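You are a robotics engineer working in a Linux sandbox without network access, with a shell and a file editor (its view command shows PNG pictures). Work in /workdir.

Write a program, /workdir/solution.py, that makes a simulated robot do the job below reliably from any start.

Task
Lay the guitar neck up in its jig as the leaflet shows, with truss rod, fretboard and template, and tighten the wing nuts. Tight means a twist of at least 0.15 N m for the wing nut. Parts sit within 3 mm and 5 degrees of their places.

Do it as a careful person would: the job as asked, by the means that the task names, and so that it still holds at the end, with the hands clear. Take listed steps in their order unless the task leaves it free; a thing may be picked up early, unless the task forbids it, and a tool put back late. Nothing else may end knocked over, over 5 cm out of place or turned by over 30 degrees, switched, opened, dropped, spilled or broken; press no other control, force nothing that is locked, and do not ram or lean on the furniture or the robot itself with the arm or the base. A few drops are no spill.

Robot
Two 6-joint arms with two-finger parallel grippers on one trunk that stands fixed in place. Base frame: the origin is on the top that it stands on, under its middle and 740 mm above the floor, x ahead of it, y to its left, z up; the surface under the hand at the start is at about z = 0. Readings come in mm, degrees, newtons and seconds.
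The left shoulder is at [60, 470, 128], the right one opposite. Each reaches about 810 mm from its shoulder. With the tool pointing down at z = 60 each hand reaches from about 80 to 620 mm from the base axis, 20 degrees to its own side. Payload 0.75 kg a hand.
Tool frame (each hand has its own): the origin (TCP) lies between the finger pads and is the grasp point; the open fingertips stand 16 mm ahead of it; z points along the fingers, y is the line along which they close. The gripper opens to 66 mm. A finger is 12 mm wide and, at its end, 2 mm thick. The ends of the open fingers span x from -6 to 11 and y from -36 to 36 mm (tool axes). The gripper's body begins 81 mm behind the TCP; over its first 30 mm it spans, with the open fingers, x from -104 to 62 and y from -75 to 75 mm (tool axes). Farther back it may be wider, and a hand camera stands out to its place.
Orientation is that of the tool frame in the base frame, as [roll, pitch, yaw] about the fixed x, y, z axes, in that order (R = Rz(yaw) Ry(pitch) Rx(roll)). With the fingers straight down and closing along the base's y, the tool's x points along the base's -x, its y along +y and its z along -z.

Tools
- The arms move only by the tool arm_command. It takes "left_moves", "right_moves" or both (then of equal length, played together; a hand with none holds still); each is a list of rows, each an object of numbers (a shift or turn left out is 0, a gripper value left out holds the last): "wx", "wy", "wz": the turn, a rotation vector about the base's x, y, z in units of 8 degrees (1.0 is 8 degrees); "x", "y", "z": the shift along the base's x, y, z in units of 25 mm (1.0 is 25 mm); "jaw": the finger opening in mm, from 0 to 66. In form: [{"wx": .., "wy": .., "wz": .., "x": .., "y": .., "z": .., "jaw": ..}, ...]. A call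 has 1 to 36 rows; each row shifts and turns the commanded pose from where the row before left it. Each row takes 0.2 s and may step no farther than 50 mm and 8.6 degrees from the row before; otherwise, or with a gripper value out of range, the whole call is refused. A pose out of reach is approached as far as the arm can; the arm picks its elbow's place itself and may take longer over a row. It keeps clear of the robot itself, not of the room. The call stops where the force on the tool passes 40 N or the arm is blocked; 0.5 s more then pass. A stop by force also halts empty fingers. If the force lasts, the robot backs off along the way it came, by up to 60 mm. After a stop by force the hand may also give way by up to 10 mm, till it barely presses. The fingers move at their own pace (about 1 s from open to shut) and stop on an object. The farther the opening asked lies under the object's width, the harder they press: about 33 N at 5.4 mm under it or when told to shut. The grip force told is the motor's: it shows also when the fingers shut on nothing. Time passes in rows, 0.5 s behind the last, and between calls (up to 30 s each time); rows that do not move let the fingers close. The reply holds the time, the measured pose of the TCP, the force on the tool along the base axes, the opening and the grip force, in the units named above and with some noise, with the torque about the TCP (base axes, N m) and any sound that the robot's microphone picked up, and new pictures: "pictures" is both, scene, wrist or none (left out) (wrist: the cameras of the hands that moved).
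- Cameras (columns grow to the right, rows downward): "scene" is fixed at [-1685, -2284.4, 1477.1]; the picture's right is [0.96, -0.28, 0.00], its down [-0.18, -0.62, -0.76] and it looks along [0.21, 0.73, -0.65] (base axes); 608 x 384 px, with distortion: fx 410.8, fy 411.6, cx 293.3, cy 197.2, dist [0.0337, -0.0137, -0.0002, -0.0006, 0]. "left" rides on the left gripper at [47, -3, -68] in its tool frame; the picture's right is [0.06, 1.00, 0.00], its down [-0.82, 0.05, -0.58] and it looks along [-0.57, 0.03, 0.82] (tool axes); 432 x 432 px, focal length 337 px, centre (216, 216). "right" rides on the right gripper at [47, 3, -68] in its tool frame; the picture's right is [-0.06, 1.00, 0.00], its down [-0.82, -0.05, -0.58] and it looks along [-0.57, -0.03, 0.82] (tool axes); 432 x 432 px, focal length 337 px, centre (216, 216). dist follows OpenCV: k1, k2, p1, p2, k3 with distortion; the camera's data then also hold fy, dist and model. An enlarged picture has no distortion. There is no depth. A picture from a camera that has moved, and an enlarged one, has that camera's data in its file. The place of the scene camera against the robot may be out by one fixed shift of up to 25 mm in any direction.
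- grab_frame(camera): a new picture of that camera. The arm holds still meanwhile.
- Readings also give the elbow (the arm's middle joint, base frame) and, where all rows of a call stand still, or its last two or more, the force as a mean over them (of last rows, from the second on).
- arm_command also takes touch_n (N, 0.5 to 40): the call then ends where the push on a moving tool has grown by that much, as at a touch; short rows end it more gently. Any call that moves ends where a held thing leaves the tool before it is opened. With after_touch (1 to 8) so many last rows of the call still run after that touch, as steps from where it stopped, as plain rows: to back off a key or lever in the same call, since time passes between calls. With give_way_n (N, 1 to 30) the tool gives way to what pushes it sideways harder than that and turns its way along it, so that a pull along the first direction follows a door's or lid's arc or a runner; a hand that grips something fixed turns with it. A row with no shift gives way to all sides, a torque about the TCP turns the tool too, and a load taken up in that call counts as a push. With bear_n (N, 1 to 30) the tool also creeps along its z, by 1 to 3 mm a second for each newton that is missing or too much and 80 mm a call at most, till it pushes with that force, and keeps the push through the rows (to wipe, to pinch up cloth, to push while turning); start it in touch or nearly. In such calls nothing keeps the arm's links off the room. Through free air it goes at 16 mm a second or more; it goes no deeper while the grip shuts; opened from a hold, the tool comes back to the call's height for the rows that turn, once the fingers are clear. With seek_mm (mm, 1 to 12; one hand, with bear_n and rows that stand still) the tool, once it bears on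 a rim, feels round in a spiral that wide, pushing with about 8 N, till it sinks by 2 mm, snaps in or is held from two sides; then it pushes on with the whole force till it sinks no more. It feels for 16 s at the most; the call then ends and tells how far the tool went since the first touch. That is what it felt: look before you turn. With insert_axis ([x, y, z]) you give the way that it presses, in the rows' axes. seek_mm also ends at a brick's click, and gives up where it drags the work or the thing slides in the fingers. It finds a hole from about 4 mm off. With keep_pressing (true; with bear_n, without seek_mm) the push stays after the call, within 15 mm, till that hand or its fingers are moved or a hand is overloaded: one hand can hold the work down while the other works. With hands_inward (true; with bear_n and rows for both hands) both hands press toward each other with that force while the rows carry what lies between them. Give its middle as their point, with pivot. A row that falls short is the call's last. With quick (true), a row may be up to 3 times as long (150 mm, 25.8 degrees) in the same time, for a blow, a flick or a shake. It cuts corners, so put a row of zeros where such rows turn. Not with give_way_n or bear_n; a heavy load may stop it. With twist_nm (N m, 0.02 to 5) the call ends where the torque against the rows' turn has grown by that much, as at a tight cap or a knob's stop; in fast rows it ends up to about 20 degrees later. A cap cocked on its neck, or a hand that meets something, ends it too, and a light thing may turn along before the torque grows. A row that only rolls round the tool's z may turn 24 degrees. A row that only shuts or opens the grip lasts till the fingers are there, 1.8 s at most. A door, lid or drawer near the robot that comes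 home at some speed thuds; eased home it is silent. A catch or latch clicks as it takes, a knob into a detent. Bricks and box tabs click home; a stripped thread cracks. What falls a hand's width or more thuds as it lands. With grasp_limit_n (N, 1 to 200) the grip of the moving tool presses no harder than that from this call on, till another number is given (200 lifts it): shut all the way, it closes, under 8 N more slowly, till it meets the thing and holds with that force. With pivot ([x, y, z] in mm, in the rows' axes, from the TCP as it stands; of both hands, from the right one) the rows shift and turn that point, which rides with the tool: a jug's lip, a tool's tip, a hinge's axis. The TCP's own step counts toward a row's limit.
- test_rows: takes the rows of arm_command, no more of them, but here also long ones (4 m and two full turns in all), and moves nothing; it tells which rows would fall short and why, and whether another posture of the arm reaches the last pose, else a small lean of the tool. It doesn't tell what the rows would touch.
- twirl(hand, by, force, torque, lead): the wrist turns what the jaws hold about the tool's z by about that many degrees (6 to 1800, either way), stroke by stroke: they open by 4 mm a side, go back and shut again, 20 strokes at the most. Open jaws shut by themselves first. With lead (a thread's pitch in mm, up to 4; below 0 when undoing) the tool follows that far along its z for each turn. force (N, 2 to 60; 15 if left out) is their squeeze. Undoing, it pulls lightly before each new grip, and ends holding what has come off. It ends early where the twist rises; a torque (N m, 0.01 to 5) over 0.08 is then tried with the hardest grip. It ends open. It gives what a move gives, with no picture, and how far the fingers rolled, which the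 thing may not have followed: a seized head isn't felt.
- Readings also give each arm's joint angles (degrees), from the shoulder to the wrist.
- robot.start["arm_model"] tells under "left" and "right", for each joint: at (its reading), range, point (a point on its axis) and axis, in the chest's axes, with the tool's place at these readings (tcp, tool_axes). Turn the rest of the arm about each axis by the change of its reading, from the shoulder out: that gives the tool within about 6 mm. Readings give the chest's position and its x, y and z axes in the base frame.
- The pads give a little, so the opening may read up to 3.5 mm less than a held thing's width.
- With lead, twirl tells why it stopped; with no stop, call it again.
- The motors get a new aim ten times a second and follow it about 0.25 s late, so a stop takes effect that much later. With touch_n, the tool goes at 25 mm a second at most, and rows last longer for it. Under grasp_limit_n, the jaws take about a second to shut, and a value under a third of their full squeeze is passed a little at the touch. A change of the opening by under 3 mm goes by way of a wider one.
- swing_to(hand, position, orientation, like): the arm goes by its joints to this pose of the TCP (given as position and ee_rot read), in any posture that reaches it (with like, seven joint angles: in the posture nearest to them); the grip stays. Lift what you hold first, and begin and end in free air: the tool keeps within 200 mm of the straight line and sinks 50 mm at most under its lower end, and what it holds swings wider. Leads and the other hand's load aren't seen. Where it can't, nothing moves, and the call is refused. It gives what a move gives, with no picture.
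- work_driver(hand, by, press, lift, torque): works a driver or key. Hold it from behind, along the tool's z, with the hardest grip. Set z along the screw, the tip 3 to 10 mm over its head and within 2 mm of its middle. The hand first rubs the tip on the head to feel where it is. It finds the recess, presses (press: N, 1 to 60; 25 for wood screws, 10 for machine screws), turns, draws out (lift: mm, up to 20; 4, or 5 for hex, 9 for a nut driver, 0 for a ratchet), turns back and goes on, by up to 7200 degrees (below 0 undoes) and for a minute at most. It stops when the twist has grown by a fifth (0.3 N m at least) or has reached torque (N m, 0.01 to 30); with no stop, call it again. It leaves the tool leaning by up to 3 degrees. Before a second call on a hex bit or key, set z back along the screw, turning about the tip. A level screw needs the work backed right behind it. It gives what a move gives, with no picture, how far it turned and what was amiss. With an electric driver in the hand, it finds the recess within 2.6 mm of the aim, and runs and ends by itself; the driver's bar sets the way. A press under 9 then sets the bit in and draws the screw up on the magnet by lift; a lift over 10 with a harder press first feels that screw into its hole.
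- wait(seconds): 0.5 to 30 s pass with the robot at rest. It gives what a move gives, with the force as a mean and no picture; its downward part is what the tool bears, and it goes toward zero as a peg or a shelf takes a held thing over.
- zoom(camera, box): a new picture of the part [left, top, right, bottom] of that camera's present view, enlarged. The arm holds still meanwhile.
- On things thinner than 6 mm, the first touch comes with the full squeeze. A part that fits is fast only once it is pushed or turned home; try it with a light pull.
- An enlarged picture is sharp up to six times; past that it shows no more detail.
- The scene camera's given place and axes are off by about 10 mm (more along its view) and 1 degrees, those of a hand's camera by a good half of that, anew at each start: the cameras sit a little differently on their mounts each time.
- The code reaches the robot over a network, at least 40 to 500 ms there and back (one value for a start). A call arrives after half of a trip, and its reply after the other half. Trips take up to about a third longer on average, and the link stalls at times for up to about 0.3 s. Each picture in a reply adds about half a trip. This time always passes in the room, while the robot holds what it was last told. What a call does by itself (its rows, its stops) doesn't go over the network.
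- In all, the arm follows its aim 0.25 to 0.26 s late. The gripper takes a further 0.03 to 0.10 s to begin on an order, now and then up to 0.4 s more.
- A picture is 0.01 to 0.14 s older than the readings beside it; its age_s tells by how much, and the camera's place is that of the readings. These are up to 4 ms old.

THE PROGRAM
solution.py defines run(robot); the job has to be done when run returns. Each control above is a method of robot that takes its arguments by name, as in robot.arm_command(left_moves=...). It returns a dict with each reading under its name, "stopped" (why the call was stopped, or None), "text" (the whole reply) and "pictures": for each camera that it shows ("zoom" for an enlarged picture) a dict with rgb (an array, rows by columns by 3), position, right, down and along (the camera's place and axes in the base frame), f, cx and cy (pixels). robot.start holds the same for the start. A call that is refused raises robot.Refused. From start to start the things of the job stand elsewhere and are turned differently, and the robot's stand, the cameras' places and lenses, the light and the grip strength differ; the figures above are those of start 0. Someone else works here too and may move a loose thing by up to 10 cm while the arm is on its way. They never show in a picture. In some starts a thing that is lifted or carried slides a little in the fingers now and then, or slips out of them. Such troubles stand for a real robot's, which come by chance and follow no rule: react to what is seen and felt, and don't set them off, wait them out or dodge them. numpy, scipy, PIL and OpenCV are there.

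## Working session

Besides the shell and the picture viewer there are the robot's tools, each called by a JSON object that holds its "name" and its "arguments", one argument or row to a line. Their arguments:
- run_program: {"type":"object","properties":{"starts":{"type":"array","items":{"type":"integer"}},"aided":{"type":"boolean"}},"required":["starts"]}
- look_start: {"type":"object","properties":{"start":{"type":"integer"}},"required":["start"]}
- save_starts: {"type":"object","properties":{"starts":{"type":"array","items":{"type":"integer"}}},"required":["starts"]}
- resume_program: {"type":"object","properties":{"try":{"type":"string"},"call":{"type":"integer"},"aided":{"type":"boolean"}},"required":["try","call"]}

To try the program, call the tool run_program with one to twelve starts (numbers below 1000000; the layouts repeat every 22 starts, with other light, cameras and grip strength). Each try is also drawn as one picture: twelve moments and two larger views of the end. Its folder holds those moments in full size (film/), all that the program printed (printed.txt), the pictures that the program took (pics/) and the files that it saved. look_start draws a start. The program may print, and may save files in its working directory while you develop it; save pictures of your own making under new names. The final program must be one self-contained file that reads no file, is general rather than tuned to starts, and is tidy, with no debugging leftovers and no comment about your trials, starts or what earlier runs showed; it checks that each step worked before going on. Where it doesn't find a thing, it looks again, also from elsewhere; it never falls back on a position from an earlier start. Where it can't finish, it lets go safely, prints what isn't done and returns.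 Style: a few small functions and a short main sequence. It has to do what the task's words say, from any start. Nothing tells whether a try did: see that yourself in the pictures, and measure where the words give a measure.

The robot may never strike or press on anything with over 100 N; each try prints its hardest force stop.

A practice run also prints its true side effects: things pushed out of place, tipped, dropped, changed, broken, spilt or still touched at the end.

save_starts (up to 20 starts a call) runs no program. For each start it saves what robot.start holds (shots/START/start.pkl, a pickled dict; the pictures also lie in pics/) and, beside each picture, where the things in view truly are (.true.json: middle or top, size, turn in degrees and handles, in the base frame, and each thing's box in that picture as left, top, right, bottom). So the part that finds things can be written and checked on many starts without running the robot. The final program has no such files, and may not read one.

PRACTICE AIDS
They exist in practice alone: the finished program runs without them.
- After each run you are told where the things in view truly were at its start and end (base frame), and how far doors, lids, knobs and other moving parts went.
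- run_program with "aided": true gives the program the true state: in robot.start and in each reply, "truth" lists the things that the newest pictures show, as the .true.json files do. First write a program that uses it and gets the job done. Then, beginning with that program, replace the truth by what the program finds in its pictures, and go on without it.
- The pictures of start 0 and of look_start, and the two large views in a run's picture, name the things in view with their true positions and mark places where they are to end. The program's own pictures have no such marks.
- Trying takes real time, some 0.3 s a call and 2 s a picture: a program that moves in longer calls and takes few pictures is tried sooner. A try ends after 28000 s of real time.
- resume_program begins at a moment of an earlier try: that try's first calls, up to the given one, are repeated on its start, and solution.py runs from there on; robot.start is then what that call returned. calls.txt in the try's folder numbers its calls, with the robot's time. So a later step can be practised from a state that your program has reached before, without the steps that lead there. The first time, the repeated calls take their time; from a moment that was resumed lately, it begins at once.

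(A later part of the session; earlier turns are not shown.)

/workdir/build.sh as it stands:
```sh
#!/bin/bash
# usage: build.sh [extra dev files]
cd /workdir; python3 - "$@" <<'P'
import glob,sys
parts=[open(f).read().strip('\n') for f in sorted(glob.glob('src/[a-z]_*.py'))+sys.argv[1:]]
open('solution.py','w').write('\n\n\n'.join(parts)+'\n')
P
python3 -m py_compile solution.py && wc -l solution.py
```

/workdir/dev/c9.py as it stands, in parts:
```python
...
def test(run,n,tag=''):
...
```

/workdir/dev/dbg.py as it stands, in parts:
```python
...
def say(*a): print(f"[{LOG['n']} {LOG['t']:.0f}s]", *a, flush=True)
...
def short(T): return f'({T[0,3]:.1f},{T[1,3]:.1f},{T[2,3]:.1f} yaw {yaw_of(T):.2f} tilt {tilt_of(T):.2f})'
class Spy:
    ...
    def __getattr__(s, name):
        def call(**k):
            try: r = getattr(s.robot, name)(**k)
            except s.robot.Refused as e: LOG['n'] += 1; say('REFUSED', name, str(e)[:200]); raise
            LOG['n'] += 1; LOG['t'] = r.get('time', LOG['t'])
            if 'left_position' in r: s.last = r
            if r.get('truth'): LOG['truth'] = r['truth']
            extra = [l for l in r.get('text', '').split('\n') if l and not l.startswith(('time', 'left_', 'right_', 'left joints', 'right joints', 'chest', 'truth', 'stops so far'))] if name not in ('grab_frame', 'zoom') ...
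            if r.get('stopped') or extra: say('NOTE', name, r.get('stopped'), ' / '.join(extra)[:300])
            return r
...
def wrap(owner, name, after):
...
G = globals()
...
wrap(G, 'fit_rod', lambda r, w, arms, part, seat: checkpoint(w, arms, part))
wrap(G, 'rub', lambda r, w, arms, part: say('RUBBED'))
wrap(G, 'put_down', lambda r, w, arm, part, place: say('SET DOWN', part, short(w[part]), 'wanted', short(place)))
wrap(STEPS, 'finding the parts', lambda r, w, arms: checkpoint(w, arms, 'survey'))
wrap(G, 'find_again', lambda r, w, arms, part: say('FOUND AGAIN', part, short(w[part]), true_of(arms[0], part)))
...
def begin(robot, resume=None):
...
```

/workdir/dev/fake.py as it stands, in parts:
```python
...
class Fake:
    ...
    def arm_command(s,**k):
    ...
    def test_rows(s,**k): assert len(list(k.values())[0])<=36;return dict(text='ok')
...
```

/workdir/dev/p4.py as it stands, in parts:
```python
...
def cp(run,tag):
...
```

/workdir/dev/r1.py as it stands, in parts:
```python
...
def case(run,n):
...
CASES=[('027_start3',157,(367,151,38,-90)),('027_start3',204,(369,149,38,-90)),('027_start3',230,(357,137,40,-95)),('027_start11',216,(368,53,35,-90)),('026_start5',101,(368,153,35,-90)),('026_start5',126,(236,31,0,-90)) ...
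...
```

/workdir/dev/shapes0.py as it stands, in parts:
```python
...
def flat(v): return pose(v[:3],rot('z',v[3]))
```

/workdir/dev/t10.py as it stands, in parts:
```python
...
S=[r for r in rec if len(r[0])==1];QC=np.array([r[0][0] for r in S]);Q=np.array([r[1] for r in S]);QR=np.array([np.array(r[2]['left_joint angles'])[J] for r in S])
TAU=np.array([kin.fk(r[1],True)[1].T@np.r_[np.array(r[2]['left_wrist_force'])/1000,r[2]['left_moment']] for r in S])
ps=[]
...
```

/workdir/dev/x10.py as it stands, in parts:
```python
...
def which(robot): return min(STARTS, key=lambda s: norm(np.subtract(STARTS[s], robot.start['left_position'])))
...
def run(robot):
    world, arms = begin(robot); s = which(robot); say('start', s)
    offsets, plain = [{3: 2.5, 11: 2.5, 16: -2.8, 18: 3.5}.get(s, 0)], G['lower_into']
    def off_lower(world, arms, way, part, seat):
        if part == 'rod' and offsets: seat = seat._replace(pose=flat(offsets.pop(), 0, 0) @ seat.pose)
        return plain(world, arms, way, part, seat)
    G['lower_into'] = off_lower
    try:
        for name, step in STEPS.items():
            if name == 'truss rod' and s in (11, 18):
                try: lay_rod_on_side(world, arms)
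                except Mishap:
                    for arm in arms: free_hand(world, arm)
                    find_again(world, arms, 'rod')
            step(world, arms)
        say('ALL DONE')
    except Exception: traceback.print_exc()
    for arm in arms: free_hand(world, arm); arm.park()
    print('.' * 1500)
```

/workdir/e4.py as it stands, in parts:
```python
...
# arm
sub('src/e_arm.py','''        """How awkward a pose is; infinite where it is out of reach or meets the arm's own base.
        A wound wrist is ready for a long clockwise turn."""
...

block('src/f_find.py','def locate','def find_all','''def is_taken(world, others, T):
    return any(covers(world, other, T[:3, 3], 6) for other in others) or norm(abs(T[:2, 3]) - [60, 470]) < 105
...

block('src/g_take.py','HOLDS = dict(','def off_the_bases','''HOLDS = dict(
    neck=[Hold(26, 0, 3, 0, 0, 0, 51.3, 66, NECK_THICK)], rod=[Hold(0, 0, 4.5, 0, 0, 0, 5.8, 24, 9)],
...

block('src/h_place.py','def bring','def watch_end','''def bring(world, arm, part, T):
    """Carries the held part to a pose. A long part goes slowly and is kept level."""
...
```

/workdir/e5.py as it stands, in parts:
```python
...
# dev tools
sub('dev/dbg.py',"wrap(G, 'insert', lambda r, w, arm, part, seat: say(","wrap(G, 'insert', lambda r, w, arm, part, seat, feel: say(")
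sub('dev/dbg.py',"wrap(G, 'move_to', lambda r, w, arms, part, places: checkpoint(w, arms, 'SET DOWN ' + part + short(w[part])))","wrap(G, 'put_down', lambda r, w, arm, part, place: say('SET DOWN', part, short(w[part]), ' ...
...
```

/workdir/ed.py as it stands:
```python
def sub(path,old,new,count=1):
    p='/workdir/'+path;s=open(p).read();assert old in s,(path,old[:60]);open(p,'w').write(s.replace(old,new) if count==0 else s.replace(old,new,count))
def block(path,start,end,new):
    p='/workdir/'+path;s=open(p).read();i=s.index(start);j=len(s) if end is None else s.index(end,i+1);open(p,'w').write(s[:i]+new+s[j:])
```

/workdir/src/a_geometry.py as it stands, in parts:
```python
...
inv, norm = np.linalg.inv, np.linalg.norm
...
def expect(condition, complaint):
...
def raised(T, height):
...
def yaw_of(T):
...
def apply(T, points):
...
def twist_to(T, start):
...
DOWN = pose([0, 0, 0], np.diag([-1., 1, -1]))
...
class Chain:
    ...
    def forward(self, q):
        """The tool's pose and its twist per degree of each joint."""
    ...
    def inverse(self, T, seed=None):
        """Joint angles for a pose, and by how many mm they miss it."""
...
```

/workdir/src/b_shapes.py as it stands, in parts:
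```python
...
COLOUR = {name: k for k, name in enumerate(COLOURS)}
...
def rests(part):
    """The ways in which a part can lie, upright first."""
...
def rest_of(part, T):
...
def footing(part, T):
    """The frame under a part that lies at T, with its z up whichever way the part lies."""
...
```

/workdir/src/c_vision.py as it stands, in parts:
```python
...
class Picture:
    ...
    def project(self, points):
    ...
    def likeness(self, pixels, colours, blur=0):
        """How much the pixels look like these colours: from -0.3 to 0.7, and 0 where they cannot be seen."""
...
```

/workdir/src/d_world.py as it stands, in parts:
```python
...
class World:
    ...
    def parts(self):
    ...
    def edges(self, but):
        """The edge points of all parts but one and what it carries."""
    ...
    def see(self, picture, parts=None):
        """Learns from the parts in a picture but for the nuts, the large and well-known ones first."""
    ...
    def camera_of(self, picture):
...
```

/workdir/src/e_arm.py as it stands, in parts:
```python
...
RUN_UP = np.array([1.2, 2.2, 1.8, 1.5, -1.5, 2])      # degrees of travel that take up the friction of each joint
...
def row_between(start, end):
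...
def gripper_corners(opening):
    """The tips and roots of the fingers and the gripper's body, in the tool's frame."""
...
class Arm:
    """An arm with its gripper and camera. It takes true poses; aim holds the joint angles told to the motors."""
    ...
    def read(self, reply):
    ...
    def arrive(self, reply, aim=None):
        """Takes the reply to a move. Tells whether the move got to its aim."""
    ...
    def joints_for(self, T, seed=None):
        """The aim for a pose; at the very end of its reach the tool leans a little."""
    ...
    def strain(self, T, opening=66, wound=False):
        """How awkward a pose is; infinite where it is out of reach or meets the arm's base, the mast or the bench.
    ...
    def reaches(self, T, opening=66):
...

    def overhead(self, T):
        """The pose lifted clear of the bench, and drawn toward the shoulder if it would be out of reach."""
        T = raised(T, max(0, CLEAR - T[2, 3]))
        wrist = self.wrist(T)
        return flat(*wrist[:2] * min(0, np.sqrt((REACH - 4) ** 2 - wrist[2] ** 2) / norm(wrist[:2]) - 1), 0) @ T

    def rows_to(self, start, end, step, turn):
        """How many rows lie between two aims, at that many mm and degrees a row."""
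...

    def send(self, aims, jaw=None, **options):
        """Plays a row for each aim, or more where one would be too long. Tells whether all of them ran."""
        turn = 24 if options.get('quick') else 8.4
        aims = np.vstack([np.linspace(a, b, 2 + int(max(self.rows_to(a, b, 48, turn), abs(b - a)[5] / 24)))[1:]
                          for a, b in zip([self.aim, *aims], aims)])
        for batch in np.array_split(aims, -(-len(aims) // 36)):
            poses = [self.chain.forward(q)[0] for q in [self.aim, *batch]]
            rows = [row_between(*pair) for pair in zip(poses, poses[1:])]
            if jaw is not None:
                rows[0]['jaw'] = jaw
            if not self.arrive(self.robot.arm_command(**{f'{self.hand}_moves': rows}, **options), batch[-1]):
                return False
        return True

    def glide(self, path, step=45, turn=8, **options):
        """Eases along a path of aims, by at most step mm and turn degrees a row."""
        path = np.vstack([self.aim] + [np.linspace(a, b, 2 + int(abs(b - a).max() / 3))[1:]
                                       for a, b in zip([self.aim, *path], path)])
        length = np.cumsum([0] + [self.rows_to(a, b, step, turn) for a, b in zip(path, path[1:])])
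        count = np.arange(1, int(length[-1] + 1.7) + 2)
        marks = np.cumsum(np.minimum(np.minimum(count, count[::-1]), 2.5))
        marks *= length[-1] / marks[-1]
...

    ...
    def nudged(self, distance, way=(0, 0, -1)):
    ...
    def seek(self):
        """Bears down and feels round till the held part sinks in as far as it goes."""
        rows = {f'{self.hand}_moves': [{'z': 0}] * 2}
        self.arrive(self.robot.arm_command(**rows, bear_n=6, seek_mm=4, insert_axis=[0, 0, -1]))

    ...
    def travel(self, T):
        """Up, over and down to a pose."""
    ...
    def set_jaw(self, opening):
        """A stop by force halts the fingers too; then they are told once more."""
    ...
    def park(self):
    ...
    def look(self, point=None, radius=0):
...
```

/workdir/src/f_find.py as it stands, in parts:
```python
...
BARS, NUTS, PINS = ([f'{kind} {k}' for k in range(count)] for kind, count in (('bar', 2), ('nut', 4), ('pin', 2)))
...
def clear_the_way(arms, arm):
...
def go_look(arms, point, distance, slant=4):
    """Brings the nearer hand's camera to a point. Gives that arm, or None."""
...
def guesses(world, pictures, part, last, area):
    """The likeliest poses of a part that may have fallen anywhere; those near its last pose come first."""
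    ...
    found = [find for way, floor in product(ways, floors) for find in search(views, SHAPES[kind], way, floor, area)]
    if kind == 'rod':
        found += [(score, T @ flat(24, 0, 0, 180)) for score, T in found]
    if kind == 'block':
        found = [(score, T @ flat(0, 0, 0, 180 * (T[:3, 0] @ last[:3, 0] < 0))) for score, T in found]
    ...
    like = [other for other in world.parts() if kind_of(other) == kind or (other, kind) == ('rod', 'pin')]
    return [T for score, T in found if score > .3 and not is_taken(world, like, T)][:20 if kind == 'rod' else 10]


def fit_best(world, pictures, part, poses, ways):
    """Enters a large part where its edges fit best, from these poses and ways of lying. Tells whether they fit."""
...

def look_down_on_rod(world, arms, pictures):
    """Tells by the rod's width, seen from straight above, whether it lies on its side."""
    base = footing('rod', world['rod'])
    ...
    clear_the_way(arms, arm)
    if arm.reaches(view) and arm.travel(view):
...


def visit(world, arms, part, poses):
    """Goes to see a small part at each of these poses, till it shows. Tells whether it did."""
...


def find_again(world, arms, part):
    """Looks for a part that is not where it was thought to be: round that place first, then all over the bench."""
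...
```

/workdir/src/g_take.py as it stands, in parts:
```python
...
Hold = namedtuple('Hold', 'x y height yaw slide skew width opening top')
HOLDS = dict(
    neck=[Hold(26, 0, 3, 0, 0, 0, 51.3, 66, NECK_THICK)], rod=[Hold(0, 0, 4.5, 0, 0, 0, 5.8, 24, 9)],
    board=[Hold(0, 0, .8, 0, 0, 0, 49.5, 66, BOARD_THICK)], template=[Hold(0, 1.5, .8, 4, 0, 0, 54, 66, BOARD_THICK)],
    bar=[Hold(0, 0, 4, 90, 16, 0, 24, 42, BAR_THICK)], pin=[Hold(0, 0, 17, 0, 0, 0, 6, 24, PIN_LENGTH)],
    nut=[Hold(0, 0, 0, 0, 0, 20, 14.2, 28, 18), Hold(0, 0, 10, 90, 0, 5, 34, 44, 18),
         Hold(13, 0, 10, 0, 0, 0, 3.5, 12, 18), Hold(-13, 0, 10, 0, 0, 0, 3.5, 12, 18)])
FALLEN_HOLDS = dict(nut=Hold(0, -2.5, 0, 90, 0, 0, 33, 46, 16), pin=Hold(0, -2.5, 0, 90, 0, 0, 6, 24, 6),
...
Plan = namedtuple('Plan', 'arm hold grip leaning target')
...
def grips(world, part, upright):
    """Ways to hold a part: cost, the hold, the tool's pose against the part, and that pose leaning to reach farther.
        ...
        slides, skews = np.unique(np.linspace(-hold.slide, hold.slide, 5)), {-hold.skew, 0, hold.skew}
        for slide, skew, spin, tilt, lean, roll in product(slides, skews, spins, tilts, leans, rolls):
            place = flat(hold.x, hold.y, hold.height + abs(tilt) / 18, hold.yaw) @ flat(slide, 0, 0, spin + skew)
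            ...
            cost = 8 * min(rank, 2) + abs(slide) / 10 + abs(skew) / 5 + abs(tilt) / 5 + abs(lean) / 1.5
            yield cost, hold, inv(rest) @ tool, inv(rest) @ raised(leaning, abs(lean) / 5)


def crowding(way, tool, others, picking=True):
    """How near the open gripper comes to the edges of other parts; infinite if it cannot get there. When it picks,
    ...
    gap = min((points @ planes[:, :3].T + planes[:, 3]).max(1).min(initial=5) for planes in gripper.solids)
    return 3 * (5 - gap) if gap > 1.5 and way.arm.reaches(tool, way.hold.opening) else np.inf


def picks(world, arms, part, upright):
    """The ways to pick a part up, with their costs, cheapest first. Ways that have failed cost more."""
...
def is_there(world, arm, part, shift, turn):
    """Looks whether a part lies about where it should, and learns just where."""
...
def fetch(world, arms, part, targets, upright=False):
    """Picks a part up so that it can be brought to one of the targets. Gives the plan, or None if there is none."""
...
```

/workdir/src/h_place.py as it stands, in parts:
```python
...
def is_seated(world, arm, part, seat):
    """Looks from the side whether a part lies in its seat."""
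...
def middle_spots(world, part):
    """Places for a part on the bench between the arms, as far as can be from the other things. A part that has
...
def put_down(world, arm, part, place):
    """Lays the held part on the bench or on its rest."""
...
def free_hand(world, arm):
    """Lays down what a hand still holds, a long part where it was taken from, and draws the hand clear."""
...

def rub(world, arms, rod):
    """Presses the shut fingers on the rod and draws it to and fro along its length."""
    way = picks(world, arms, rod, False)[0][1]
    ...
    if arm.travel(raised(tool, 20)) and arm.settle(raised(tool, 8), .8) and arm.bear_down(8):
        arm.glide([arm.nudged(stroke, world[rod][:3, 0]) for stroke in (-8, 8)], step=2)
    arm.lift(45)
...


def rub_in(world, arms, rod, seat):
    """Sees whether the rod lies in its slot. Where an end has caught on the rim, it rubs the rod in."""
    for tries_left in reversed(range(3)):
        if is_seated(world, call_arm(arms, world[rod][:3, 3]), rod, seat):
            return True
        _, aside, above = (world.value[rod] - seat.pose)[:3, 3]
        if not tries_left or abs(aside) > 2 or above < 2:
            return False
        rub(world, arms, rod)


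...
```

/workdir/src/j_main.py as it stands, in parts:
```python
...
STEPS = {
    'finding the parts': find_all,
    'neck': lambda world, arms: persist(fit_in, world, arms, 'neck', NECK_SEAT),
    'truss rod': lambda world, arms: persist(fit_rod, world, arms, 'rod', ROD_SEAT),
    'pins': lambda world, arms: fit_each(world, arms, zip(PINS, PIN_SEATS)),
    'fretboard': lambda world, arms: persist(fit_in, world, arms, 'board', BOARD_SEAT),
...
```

View /workdir/pics/a.png

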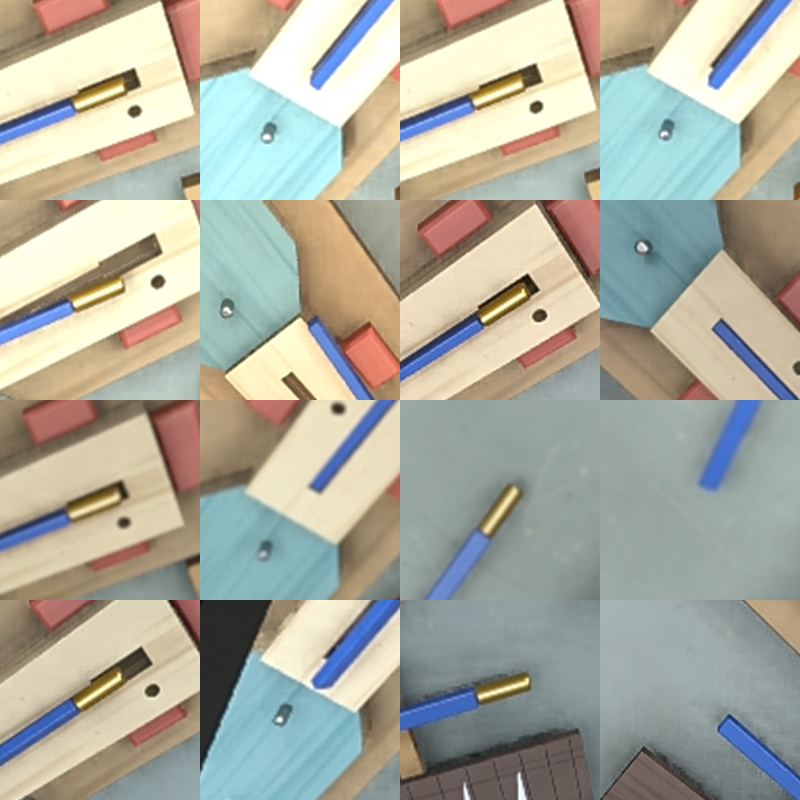

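```bash
cd /workdir; cp -r src src_bak_027; python3 - <<'E'
from ed import *
sub('src/f_find.py','''    if kind == 'rod':
        found += [(score, T @ flat(24, 0, 0, 180)) for score, T in found]
''','')
sub('src/f_find.py',"[:20 if kind == 'rod' else 10]","[:10]")
block('src/f_find.py','def look_down_on_rod','def visit','''def rod_colour(world, picture, base, colour, xs):
    """At which points of a grid across the rod a picture shows that colour; four of them make a mm."""
    grid = np.dstack(np.meshgrid(xs, np.arange(-20, 20, .25), [7]))
    return picture.likeness(picture.project(apply(inv(world.camera_of(picture)) @ base, grid)), COLOUR[colour]) > .2


def examine_rod(world, arms, pictures):
    """Tells at which end the rod has its brass nut and, by its width from straight above, if it lies on its side."""
    base, rest = footing('rod', world['rod']), rest_of('rod', world['rod'])
    base = max((base, base @ flat(24, 0, 0, 180)), key=lambda T: sum(
        rod_colour(world, picture, T, 'brass', range(-212, -190, 3)).sum() for picture in pictures))
    views = [(arm, arm.overhead(flat(*base[:3, 3], yaw_of(base) + spin) @ DOWN)) for arm in arms for spin in (0, 180)]
    arm, view = min(views, key=lambda way: way[0].strain(way[1]) + norm((way[1] - base)[:2, 3]))
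    clear_the_way(arms, arm)
    if arm.reaches(view) and arm.travel(view):
        pictures = [*pictures, arm.look()]
        world.see(pictures[-1], [part for part in world.parts() if part not in ('rod', *NUTS)])
        width = np.percentile(rod_colour(world, pictures[-1], base, 'blue', range(-100, 101, 10)).sum(0) / 4, 70)
        rest = rests('rod')[int(width > 8.6)]
    fit_best(world, pictures, 'rod', [base], [rest])


''')
sub('src/f_find.py','look_down_on_rod(world, arms, pictures)\n    raise','examine_rod(world, arms, pictures)\n    raise')
E
cat > /tmp/r3.py <<'E'
__name__='x'
exec(open('/workdir/dev/r1.py').read())
for run,n,t in CASES+[('027_start11',88,(208,-21,0,-90)),('027_start18',82,(178,0,0,-90)),('026_start5',157,(466,241,12,-88))]:
    w,P=case(run,n);last=flat(*t);poses=guesses(w,P,'rod',last,np.r_[last[:2,3]-170,last[:2,3]+170])
    ok=fit_best(w,P,'rod',poses,rests('rod'));base=footing('rod',w['rod'])
    print(run,n,t,ok,base[:3,3],round(yaw_of(base)),[[int(rod_colour(w,p,T,'brass',range(-212,-190,3)).sum()) for p in P] for T in (base,base@flat(24,0,0,180))])
E
OMP_NUM_THREADS=1 python3 /tmp/r3.py
```

```text
027_start3 157 (367, 151, 38, -90) True [364.49 127.44  37.12] 90 [[0, 0, 0], [0, 173, 0]]
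027_start3 204 (369, 149, 38, -90) True [364.8  125.34  38.21] 90 [[0, 0, 0], [0, 169, 0]]
027_start3 230 (357, 137, 40, -95) True [356.99 136.15  29.99] -95 [[0, 0, 152], [0, 0, 0]]
027_start11 216 (368, 53, 35, -90) True [368.54  53.02  34.25] -90 [[0, 219, 200], [0, 0, 0]]
026_start5 101 (368, 153, 35, -90) True [367.36 150.44  38.3 ] -90 [[0, 111, 0], [0, 0, 0]]
026_start5 126 (236, 31, 0, -90) True [236.09  26.99   0.68] -90 [[0, 34, 64], [0, 0, 0]]
027_start18 313 (369, 44, 40, -90) True [366.9   45.96  40.95] -89 [[0, 176, 76], [0, 0, 0]]
027_start18 195 (480, 140, 12, -91) True [479.62 143.59   4.6 ] -90 [[133, 202, 9], [0, 0, 0]]
027_start11 88 (208, -21, 0, -90) True [209.   -21.99  -0.04] -90 [[77, 161, 108], [0, 0, 0]]
027_start18 82 (178, 0, 0, -90) True [176.41   1.24   0.32] -89 [[110, 150, 110], [0, 0, 0]]
026_start5 157 (466, 241, 12, -88) True [464.37 236.99  16.02] -88 [[91, 59, 0], [0, 0, 0]]
```

```bash
cd /workdir; python3 - <<'E'
from ed import *
sub('src/h_place.py','''def rub(world, arms, rod):
    """Presses the shut fingers on the rod and draws it to and fro along its length."""''','''def rub(world, arms, rod, stroke):
    """Presses the shut fingers on the rod and draws it along its length."""''')
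sub('src/h_place.py',"arm.glide([arm.nudged(stroke, world[rod][:3, 0]) for stroke in (-8, 8)], step=2)","arm.glide([arm.nudged(stroke, world[rod][:3, 0])], step=2)")
sub('src/h_place.py','''    for tries_left in reversed(range(3)):
        if is_seated(world, call_arm''','''    for stroke in (-20, 20, 0):
        if is_seated(world, call_arm''')
sub('src/h_place.py',"if not tries_left or abs(aside) > 2 or above < 2:\n            return False\n        rub(world, arms, rod)","if not stroke or abs(aside) > 2 or above < 2:\n            return False\n        rub(world, arms, rod, stroke)")
sub('src/e_arm.py','''    def overhead(self, T):''','''    def clears_base(self, T, opening):
        """Asks the robot whether the hand can come down to a pose that lies close by the arm's own base."""
        inward = self.shoulder[:2] - T[:2, 3]
        if norm(inward) > 170:
            return True
        T = flat(*2 * inward / norm(inward), 0) @ T
        over, *down = (self.joints_for(X) for X in (self.overhead(T), raised(T, 14), T))
        rows = self.rows([*np.linspace(self.aim, over, 8)[1:], down[0] - RUN_UP, *down], opening)
        return 'fall short' not in self.robot.test_rows(**rows)['text']

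    def overhead(self, T):''')
block('src/e_arm.py','    def send(self, aims','    def glide(','''    def rows(self, aims, jaw=None):
        poses = [self.chain.forward(q)[0] for q in [self.aim, *aims]]
        rows = [row_between(*pair) for pair in zip(poses, poses[1:])]
        if jaw is not None:
            rows[0]['jaw'] = jaw
        return {f'{self.hand}_moves': rows}

    def send(self, aims, jaw=None, **options):
        """Plays a row for each aim, or more where one would be too long. Tells whether all of them ran."""
        turn = 24 if options.get('quick') else 8.4
        aims = np.vstack([np.linspace(a, b, 2 + int(max(self.rows_to(a, b, 48, turn), abs(b - a)[5] / 24)))[1:]
                          for a, b in zip([self.aim, *aims], aims)])
        return all(self.arrive(self.robot.arm_command(**self.rows(batch, jaw), **options), batch[-1])
                   for batch in np.array_split(aims, -(-len(aims) // 36)))

''')
sub('src/e_arm.py','''        rows = {f'{self.hand}_moves': [{'z': 0}] * 2}
        self.arrive(self.robot.arm_command(**rows, bear_n=6, seek_mm=4, insert_axis=[0, 0, -1]))''','''        rows = {f'{self.hand}_moves': [{'z': 0}] * 2}
        self.arrive(self.robot.arm_command(**rows, bear_n=6, seek_mm=4, insert_axis=[0, 0, -1]))''')
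sub('src/g_take.py',"""    return 3 * (5 - gap) if gap > 1.5 and way.arm.reaches(tool, way.hold.opening) else np.inf""","""    arm, opening = way.arm, way.hold.opening
    return 3 * (5 - gap) if gap > 1.5 and arm.reaches(tool, opening) and arm.clears_base(tool, opening) else np.inf""")
sub('src/g_take.py',"""        for slide, skew, spin, tilt, lean, roll in product(slides, skews, spins, tilts, leans, rolls):""","""        steep = (-20, 20, -28, 28) * (hold in HOLDS['nut'][2:])
        for slide, skew, spin, tilt, lean, roll in product(slides, skews, spins, tilts, (*leans, *steep), rolls):""")
sub('src/g_take.py',"raised(leaning, abs(lean) / 5)","raised(leaning, abs(lean) / 5 * (hold.height < 10))")
sub('src/g_take.py',"Hold(13, 0, 10, 0, 0, 0, 3.5, 12, 18), Hold(-13, 0, 10, 0, 0, 0, 3.5, 12, 18)","Hold(13, 0, 10, 0, 0, 0, 3.5, 15, 18), Hold(-13, 0, 10, 0, 0, 0, 3.5, 15, 18)")
sub('dev/dbg.py',"wrap(G, 'rub', lambda r, w, arms, part: say('RUBBED'))","wrap(G, 'rub', lambda r, w, arms, part, s: say('RUBBED', s))")
sub('dev/dbg.py',"if name not in ('grab_frame', 'zoom') else []","if name not in ('grab_frame', 'zoom', 'test_rows') else []")
E
cat > /tmp/q5.py <<'E'
import sys
sys.argv=['x','no']
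exec(open('/workdir/dev/p4.py').read())
Arm.clears_base=lambda *a:True
w,arms=cp('027_start3','started nut 0')
others=w.edges('nut 3');P=[(c,way) for c,way in picks(w,arms,'nut 3',False) if c<np.inf];print(len(P))
for c,way in P:
    T=w['nut 3']@way.leaning;R=T[:3,:3]
    print(f"{c:.1f}+{crowding(way,T,others):.1f} x{way.hold.x} w{way.hold.width} lean{np.degrees(np.arcsin(T[2,1])):.0f} tilt{np.degrees(np.arcsin(T[2,0])):.0f} yaw{yaw_of(T):.0f}",end=' | ')
E
OMP_NUM_THREADS=1 python3 /tmp/q5.py | cut -c1-5000
```

```text
26
34.7+inf x0 w34 lean0 tilt-40 yaw-111 | 37.5+inf x0 w34 lean5 tilt-40 yaw-116 | 38.2+inf x0 w34 lean5 tilt-40 yaw-111 | 38.7+0.0 x0 w34 lean-5 tilt30 yaw69 | 41.0+inf x0 w34 lean9 tilt-40 yaw-116 | 42.0+inf x0 w34 lean9 tilt-40 yaw-111 | 42.1+0.0 x0 w34 lean-10 tilt30 yaw69 | 42.4+inf x0 w34 lean9 tilt-40 yaw-121 | 42.5+0.0 x0 w34 lean-5 tilt40 yaw69 | 44.5+inf x0 w34 lean0 tilt-30 yaw-111 | 44.5+0.0 x0 w34 lean-11 tilt20 yaw69 | 45.9+inf x0 w34 lean5 tilt-30 yaw-111 | 47.3+0.0 x0 w34 lean10 tilt-30 yaw-111 | 48.5+0.0 x0 w34 lean-9 tilt40 yaw64 | 48.6+0.0 x0 w34 lean10 tilt-30 yaw-116 | 48.7+inf x0 w34 lean5 tilt-30 yaw-116 | 49.5+0.0 x0 w34 lean-9 tilt40 yaw69 | 54.4+0.0 x13 w3.5 lean-28 tilt-10 yaw-26 | 54.7+0.0 x13 w3.5 lean-24 tilt-30 yaw-26 | 54.8+0.0 x13 w3.5 lean-15 tilt-40 yaw-26 | 56.1+0.0 x13 w3.5 lean-26 tilt-20 yaw-26 | 57.3+0.0 x13 w3.5 lean26 tilt20 yaw154 | 57.3+0.0 x13 w3.5 lean17 tilt30 yaw154 | 58.4+0.0 x13 w3.5 lean9 tilt40 yaw154 | 59.3+0.0 x13 w3.5 lean-17 tilt-30 yaw-26 | 59.5+0.0 x13 w3.5 lean-21 tilt-40 yaw-26 | 
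```

```bash
cd /workdir; cat > dev/x11.py <<'E'
def my_room(arm, T, opening):
    c = apply(T, gripper_corners(opening)); return (norm(c[:, :2] - arm.shoulder[:2], axis=1) - np.where(c[:, 2] < 108, 108, 72)).min()
def describe(world, nut, way):
    T = world[nut] @ way.leaning
    return f"x{way.hold.x} w{way.hold.width} lean{np.degrees(np.arcsin(T[2,1])):.0f} tilt{np.degrees(np.arcsin(T[2,0])):.0f} yaw{yaw_of(T):.0f} room {my_room(way.arm, T, way.hold.opening):.0f}/{my_room(way.arm, raised(T, 45), way.hold.opening):.0f}"
def nut_test(world, arms, only):
    arm = arms[0]; nut = min(NUTS, key=lambda n: norm(world[n][:2, 3] - arm.shoulder[:2]))
    go_look(arms, world[nut][:3, 3], 200, 22); is_there(world, arm, nut, 3, 2); arm.park(); others = world.edges(nut)
    ways = [Plan(arm, hold, grip, leaning, None) for cost, hold, grip, leaning in grips(world, nut, False)]
    ways = [w for w in ways if my_room(arm, world[nut] @ w.leaning, w.hold.opening) > -8]
    def ok(T):
        q, miss = arm.chain.inverse(T); return miss < .1 and abs(q[5]) < 163 and 15 < q[4] < 120
    ways = [w for w in ways if ok(world[nut] @ w.leaning)]
    say('candidates', len(ways)); A = [arm.clears_base(world[nut] @ w.leaning, w.hold.opening) for w in ways]; B = [None] * len(ways)
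    for opening in sorted({w.hold.opening for w in ways}):
        arm.set_jaw(opening)
        for k, w in enumerate(ways):
            if w.hold.opening == opening: B[k] = arm.clears_base(world[nut] @ w.leaning, w.hold.opening)
    say(arm.robot.test_rows(left_moves=[{'z': .1}])['text'])
    arm.set_jaw(66)
    for w, a, b in zip(ways, A, B): say('CAND', describe(world, nut, w), a, b)
    plain = G['picks']
    def trial(test):
        G['picks'] = lambda *a: [(c, w) for c, w in plain(*a) if test(w)]
        try:
            way = fetch(world, arms, nut, middle_spots(world, nut)); expect(way, 'no way'); put_down(world, way.arm, nut, way.target)
            say('TRIAL', is_there(world, way.arm, nut, 2, 3), short(world[nut]))
        except Mishap:
            say('TRIAL failed')
            for a in arms: free_hand(world, a)
            find_again(world, arms, nut)
        G['picks'] = plain
    if not any(A): Arm.clears_base = lambda s, T, o: norm(s.shoulder[:2] - T[:2, 3]) > 170 or any(b and abs(twist_to(T, world[nut] @ w.leaning))[3:].max() < .1 for w, b in zip(ways, B))
    trial(lambda w: only is None or w.hold.width == only)
    for lean in (28, -28, 20, 0):
        trial(lambda w: w.hold.width == 3.5 and abs(np.degrees(np.arcsin(w.leaning[2, 1])) - lean) < 2)
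def run(robot):
    world, arms = begin(robot); s = which(robot); say('start', s); rnd = np.random.default_rng(int(robot.start['left_wrist_force'][0] * 100 + 1000))
    offsets, plain = [{11: 2.5, 18: 3.5, 16: -4}.get(s, 2.2)], G['lower_into']
    def off_lower(world, arms, way, part, seat):
        if part == 'rod' and offsets: seat = seat._replace(pose=flat(offsets.pop(), 0, 0) @ seat.pose)
        return plain(world, arms, way, part, seat)
    G['lower_into'] = off_lower
    try:
        for name, step in list(STEPS.items())[:3]:
            step(world, arms)
            if name == 'finding the parts' and s == 3: nut_test(world, arms, 3.5)
        say('ALL DONE')
    except Exception: traceback.print_exc()
    for arm in arms: free_hand(world, arm); arm.park()
    print('.' * 1500)
E
python3 - <<'E'
s=open('/workdir/dev/x10.py').read().split('def lay_rod_on_side')[0]
open('/workdir/dev/which.py','w').write(s)
E
./build.sh && OMP_NUM_THREADS=1 python3 dev/fake.py 0 | tail -5; ./build.sh dev/dbg.py dev/which.py dev/x11.py
```

```text
1946 solution.py
2134 solution.py
```

{"name": "run_program", "arguments": {
  "starts": [3,11,16,18],
  "aided": true
}}

```text
start 3: the program ran to its end; ended at 555 s after 525 calls; force stops 0; side effects: none; picture: runs/028_start3/film.png
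truly, at the start (base frame, mm): routed neck blank middle [174.0, -31.0, 13.0], turned -95.0 degrees; truss rod middle [474.0, 230.0, 17.0], turned -93.0 degrees; drilled fretboard middle [537.0, 226.0, 15.0], turned -93.0 degrees; peghead template middle [554.0, -281.0, 15.0], turned -76.0 degrees; clamp bar middle [510.0, -55.0, 8.0], turned -93.0 degrees; clamp bar middle [514.0, -125.0, 8.0], turned 78.0 degrees; pin block middle [320.0, -359.0, 9.0], turned -87.0 degrees; fretboard rest middle [512.0, 227.0, 6.0], turned -93.0 degrees; leaflet middle [692.0, 72.0, 133.0], turned -90.0 degrees
truly, at the end (base frame, mm): routed neck blank middle [368.0, 62.0, 31.0], turned -90.0 degrees; truss rod middle [367.0, 155.0, 34.0], turned -90.0 degrees; locating pin middle [298.0, -360.0, 22.0], turned 93.0 degrees; locating pin middle [342.0, -358.0, 22.0], turned 93.0 degrees; drilled fretboard middle [537.0, 226.0, 15.0], turned -93.0 degrees; peghead template middle [554.0, -281.0, 15.0], turned -76.0 degrees; clamp bar middle [510.0, -55.0, 8.0], turned -93.0 degrees; clamp bar middle [514.0, -125.0, 8.0], turned 78.0 degrees; pin block middle [320.0, -359.0, 9.0], turned -87.0 degrees; upper cross brace middle [368.0, 605.0, 8.0], turned 0.0 degrees; lower cross brace middle [368.0, 655.0, 8.0], turned 0.0 degrees; fretboard rest middle [512.0, 227.0, 6.0], turned -93.0 degrees; template rest middle [555.0, -280.0, 6.0], turned -76.0 degrees; string pack middle [318.0, -710.0, 9.0], turned -93.0 degrees
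.36 -0.37]
[517 541s] lower 11.0 tool [364.21 154.53  60.01] give [-0.76  0.28  1.21 -0.1   0.    0.11] F [1.3, -0.8, 7.6] M [0.14, 0.11, -0.08] w 0.0
[518 542s] lower 3.0 tool [364.21 154.43  59.91] give [-0.76  0.18  4.11 -0.1   0.    0.11] F [0.1, 2.0, 13.5] M [0.22, 0.17, -0.04] w 0.0
[520 548s] lift 45.0 tool [360.16 165.44 100.54] give [ -5.1    1.89 -16.44   1.39   1.53   0.31] F [-0.1, 0.3, -3.9] M [0.0, -0.1, 0.08] w 0.0
[521 550s] jaw 66 tool [360.46 164.74 102.73] give [ -4.81   1.19 -14.23   1.29   1.43   0.31] F [-0.8, 0.3, -3.5] M [-0.03, -0.05, -0.02] w 66.1
[521 550s] RUBBED -20
[524 553s] look left jig:0.44 neck:0.95 rod:0.63 board:0.90 template:0.58 bar 0:0.80 bar 1:1.00
[524 553s]     TRUE rod [367.0, 155.0, 34.0] yaw -90.0 tilt 0 z [30.0, 39.0] est (364.3,155.4,29.4 yaw -89.87 tilt 0.37)
[524 553s] found at rod [-0.   -0.06 -0.83  0.02  0.11 -0.01]
[524 553s] SEATED rod True [-0.   -0.37 -0.03  0.01  0.   -0.05]
[524 553s] CHECKPOINT rod cpu 37
[524 553s] ALL DONE
.........................................................................................................................................................................................................................................................................................................................................................................................................................................................................................................................................................................................................................................................................................................................................................................................................................................................................................................................................................................................................................................................................................................................................................................................................................................................................................................................................................................................................................................................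...................................................................................................

start 11: the program ran to its end; ended at 290 s after 177 calls; force stops 0; side effects: none; picture: runs/028_start11/film.png
truly, at the start (base frame, mm): routed neck blank middle [231.0, -6.0, 13.0], turned -90.0 degrees; truss rod middle [481.0, 157.0, 17.0], turned -90.0 degrees; locating pin middle [405.0, -450.0, 22.0], turned 106.0 degrees; drilled fretboard middle [544.0, 157.0, 15.0], turned -90.0 degrees; peghead template middle [556.0, -362.0, 15.0], turned -112.0 degrees; clamp bar middle [515.0, -162.0, 8.0], turned -82.0 degrees; clamp bar middle [506.0, -230.0, 8.0], turned -87.0 degrees; pin block middle [384.0, -456.0, 9.0], turned -74.0 degrees; template rest middle [557.0, -361.0, 6.0], turned -112.0 degrees; fretboard rest middle [519.0, 157.0, 6.0], turned -90.0 degrees; leaflet middle [692.0, -30.0, 133.0], turned -90.0 degrees
truly, at the end (base frame, mm): routed neck blank middle [368.0, -38.0, 31.0], turned -90.0 degrees; truss rod middle [368.0, 55.0, 34.0], turned -90.0 degrees; locating pin middle [363.0, -462.0, 22.0], turned 106.0 degrees; locating pin middle [405.0, -450.0, 22.0], turned 106.0 degrees; drilled fretboard middle [544.0, 157.0, 15.0], turned -90.0 degrees; peghead template middle [556.0, -362.0, 15.0], turned -112.0 degrees; clamp bar middle [515.0, -162.0, 8.0], turned -82.0 degrees; clamp bar middle [506.0, -230.0, 8.0], turned -87.0 degrees; pin block middle [384.0, -456.0, 9.0], turned -74.0 degrees; template rest middle [557.0, -361.0, 6.0], turned -112.0 degrees; fretboard rest middle [519.0, 157.0, 6.0], turned -90.0 degrees
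] F [1.5, -4.2, 1.8] M [-0.01, -0.01, 0.05] w 0.1
[169 275s] settle left [ 0.48 -0.33  1.29 -0.03  0.2  -0.09] lag [-0.2   0.18  0.68 -0.21 -0.32 -0.17]
[170 277s] lower 11.0 tool [367.38  53.13  60.7 ] give [ 0.15 -0.17  3.89 -0.   -0.1   0.01] F [-1.4, 3.2, 6.8] M [0.12, 0.11, -0.04] w 0.1
[172 282s] lift 45.0 tool [366.48  61.64 104.18] give [ -1.54   2.02 -18.4    1.93   1.6    0.44] F [-0.2, -0.4, -3.4] M [-0.1, -0.02, 0.09] w 0.1
[173 284s] jaw 66 tool [366.68  61.15 104.78] give [ -1.34   1.53 -17.79   1.82   1.5    0.35] F [1.4, -2.1, -2.5] M [0.1, 0.07, 0.08] w 65.8
[173 284s] RUBBED -20
[176 287s] look left jig:0.56 neck:1.00 rod:1.00 board:0.55 template:0.11 bar 0:1.00 bar 1:0.83
[176 287s]     TRUE rod [368.0, 55.0, 34.0] yaw -90.0 tilt 0 z [30.0, 39.0] est (367.9,56.1,30.6 yaw -90.03 tilt 0.58)
[176 287s] found at rod [ 0.05 -0.03  0.36  0.   -0.56  0.05]
[176 287s] SEATED rod True [ 0.54 -0.19  0.06  0.   -0.02  0.27]
[176 287s] CHECKPOINT rod cpu 23
[176 287s] ALL DONE
.........................................................................................................................................................................................................................................................................................................................................................................................................................................................................................................................................................................................................................................................................................................................................................................................................................................................................................................................................................................................................................................................................................................................................................................................................................................................................................................................................................................................................................................................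...................................................................................................

start 16: the program ran to its end; ended at 204 s after 113 calls; force stops 0; side effects: none; picture: runs/028_start16/film.png
truly, at the start (base frame, mm): routed neck blank middle [240.0, 54.0, 13.0], turned -90.0 degrees; truss rod middle [462.0, 248.0, 17.0], turned -87.0 degrees; drilled fretboard middle [525.0, 251.0, 15.0], turned -87.0 degrees; peghead template middle [507.0, -262.0, 15.0], turned -77.0 degrees; clamp bar middle [523.0, -94.0, 8.0], turned 154.0 degrees; clamp bar middle [611.0, -248.0, 8.0], turned 175.0 degrees; fretboard rest middle [500.0, 250.0, 6.0], turned -87.0 degrees; template rest middle [508.0, -261.0, 6.0], turned -77.0 degrees; pin block middle [372.0, -353.0, 9.0], turned -97.0 degrees; leaflet middle [694.0, 88.0, 133.0], turned -88.0 degrees
truly, at the end (base frame, mm): routed neck blank middle [368.0, 63.0, 31.0], turned -90.0 degrees; truss rod middle [368.0, 158.0, 34.0], turned -90.0 degrees; locating pin middle [350.0, -351.0, 22.0], turned 83.0 degrees; locating pin middle [394.0, -356.0, 22.0], turned 83.0 degrees; drilled fretboard middle [525.0, 251.0, 15.0], turned -87.0 degrees; peghead template middle [507.0, -262.0, 15.0], turned -77.0 degrees; clamp bar middle [523.0, -94.0, 8.0], turned 154.0 degrees; clamp bar middle [611.0, -248.0, 8.0], turned 175.0 degrees; pin block middle [372.0, -353.0, 9.0], turned -97.0 degrees; upper cross brace middle [368.0, 605.0, 8.0], turned 0.0 degrees; lower cross brace middle [368.0, 655.0, 8.0], turned 0.0 degrees; fretboard rest middle [500.0, 250.0, 6.0], turned -87.0 degrees; template rest middle [508.0, -261.0, 6.0], turned -77.0 degrees; string pack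 middle [318.0, -710.0, 9.0], turned -93.0 degrees; straight brace middle [518.0, 620.0, 8.0], turned -90.0 degrees
 [2.3, 0.7, 1.6] M [-0.05, -0.02, -0.07] w 0.0
[105 188s] settle left [-0.22 -0.2   1.32 -0.08 -0.22 -0.05] lag [-0.51  0.46  0.02 -0.06  0.12 -0.37]
[106 190s] lower 11.0 tool [370.41 152.92  60.4 ] give [-1.01 -1.28  3.2  -0.07 -0.03  0.11] F [0.8, 0.0, 6.3] M [0.08, 0.11, -0.03] w 0.0
[108 196s] lift 45.0 tool [364.63 162.5  102.83] give [ -5.1    0.9  -13.86   1.26   1.28   0.01] F [0.1, -0.6, -2.9] M [0.05, -0.02, 0.0] w 0.0
[109 198s] jaw 66 tool [364.71 162.79 104.93] give [ -5.01   1.21 -11.76   1.25   1.28   0.11] F [-0.1, 0.6, -2.9] M [-0.02, -0.07, -0.02] w 65.9
[109 198s] RUBBED -20
[112 201s] look left jig:0.91 neck:0.98 rod:0.70 board:0.78 template:0.61 bar 0:0.61 bar 1:1.00
[112 201s]     TRUE rod [368.0, 158.0, 34.0] yaw -90.0 tilt 0 z [30.0, 39.0] est (371.1,155.5,29.7 yaw -89.52 tilt 0.11)
[112 201s] found at rod [ 0.   -0.03 -0.37  0.01  0.09 -0.01]
[112 201s] SEATED rod True [ 0.   -0.16 -0.01  0.    0.   -0.05]
[112 201s] CHECKPOINT rod cpu 15
[112 201s] ALL DONE
.....................................................................................................................................................................................................................................................................................................................................................................................................................................................................................................................................................................................................................................................................................................................................................................................................................................................................................................................................................................................................................................................................................................................................................................................................................................................................................................................................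.......................................................................................................................................................................................................................

start 18: the program ran to its end; ended at 426 s after 224 calls; force stops 0; side effects: none; picture: runs/028_start18/film.png
truly, at the start (base frame, mm): routed neck blank middle [136.0, 34.0, 13.0], turned 86.0 degrees; truss rod middle [475.0, 140.0, 17.0], turned -91.0 degrees; drilled fretboard middle [538.0, 138.0, 15.0], turned -91.0 degrees; peghead template middle [546.0, -385.0, 15.0], turned -56.0 degrees; clamp bar middle [257.0, -12.0, 8.0], turned 150.0 degrees; clamp bar middle [515.0, -246.0, 8.0], turned -95.0 degrees; fretboard rest middle [513.0, 139.0, 6.0], turned -91.0 degrees; pin block middle [383.0, -442.0, 9.0], turned -100.0 degrees; leaflet middle [692.0, -30.0, 133.0], turned -90.0 degrees; upper cross brace middle [368.0, 505.0, 8.0], turned 0.0 degrees
truly, at the end (base frame, mm): routed neck blank middle [368.0, -37.0, 31.0], turned -90.0 degrees; truss rod middle [368.0, 55.0, 34.0], turned -90.0 degrees; locating pin middle [362.0, -439.0, 22.0], turned 80.0 degrees; locating pin middle [405.0, -446.0, 22.0], turned 80.0 degrees; drilled fretboard middle [538.0, 138.0, 15.0], turned -91.0 degrees; peghead template middle [546.0, -385.0, 15.0], turned -56.0 degrees; clamp bar middle [257.0, -12.0, 8.0], turned 150.0 degrees; clamp bar middle [515.0, -246.0, 8.0], turned -95.0 degrees; pin block middle [383.0, -442.0, 9.0], turned -100.0 degrees; upper cross brace middle [368.0, 505.0, 8.0], turned 0.0 degrees; lower cross brace middle [368.0, 555.0, 8.0], turned 0.0 degrees; template rest middle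 [546.0, -383.0, 6.0], turned -56.0 degrees; fretboard rest middle [513.0, 139.0, 6.0], turned -91.0 degrees
4 tilt 0.36)
[216 411s] settle left [ 0.05  0.79 -0.79  0.   -0.01 -0.05] lag [-0.36  0.6   0.04 -0.04  0.14 -0.4 ]
[217 413s] lower 8.8 tool [365.49  56.49  57.  ] give [-0.38 -0.26  0.18  0.    0.11  0.02] F [1.5, -1.4, 1.3] M [0.08, 0.07, -0.02] w 5.4
[217 413s] INSERT rod True [ 0.62 -0.49  4.64 -0.11 -0.    0.06]
[218 415s] jaw 24 tool [361.64  54.57  57.24] give [-4.3  -2.14  0.36  0.21  0.3  -0.28] F [-0.4, 0.1, 5.6] M [0.04, 0.02, -0.07] w 24.1
[219 417s] lift 45.0 tool [362.07  54.48  98.86] give [ -4.42   1.48 -20.44   1.72   1.31   0.01] F [1.1, -0.4, -2.8] M [-0.06, -0.04, 0.0] w 24.3
[223 423s] look left jig:0.78 neck:1.00 rod:1.00 board:0.77 template:0.29 bar 0:0.78 bar 1:1.00
[223 423s]     TRUE rod [368.0, 55.0, 34.0] yaw -90.0 tilt 0 z [30.0, 39.0] est (365.7,57.7,30.7 yaw -89.52 tilt 0.61)
[223 423s] found at rod [ 0.06 -0.03  0.48 -0.   -0.63  0.05]
[223 423s] SEATED rod True [ 0.4  -0.1   0.04  0.   -0.02  0.3 ]
[223 423s] CHECKPOINT rod cpu 29
[223 423s] ALL DONE
............................................................................................................................................................................................................................................................................................................................................................................................................................................................................................................................................................................................................................................................................................................................................................................................................................................................................................................................................................................................................................................................................................................................................................................................................................................................................................................................................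................................................................................................................................................................................................................
```

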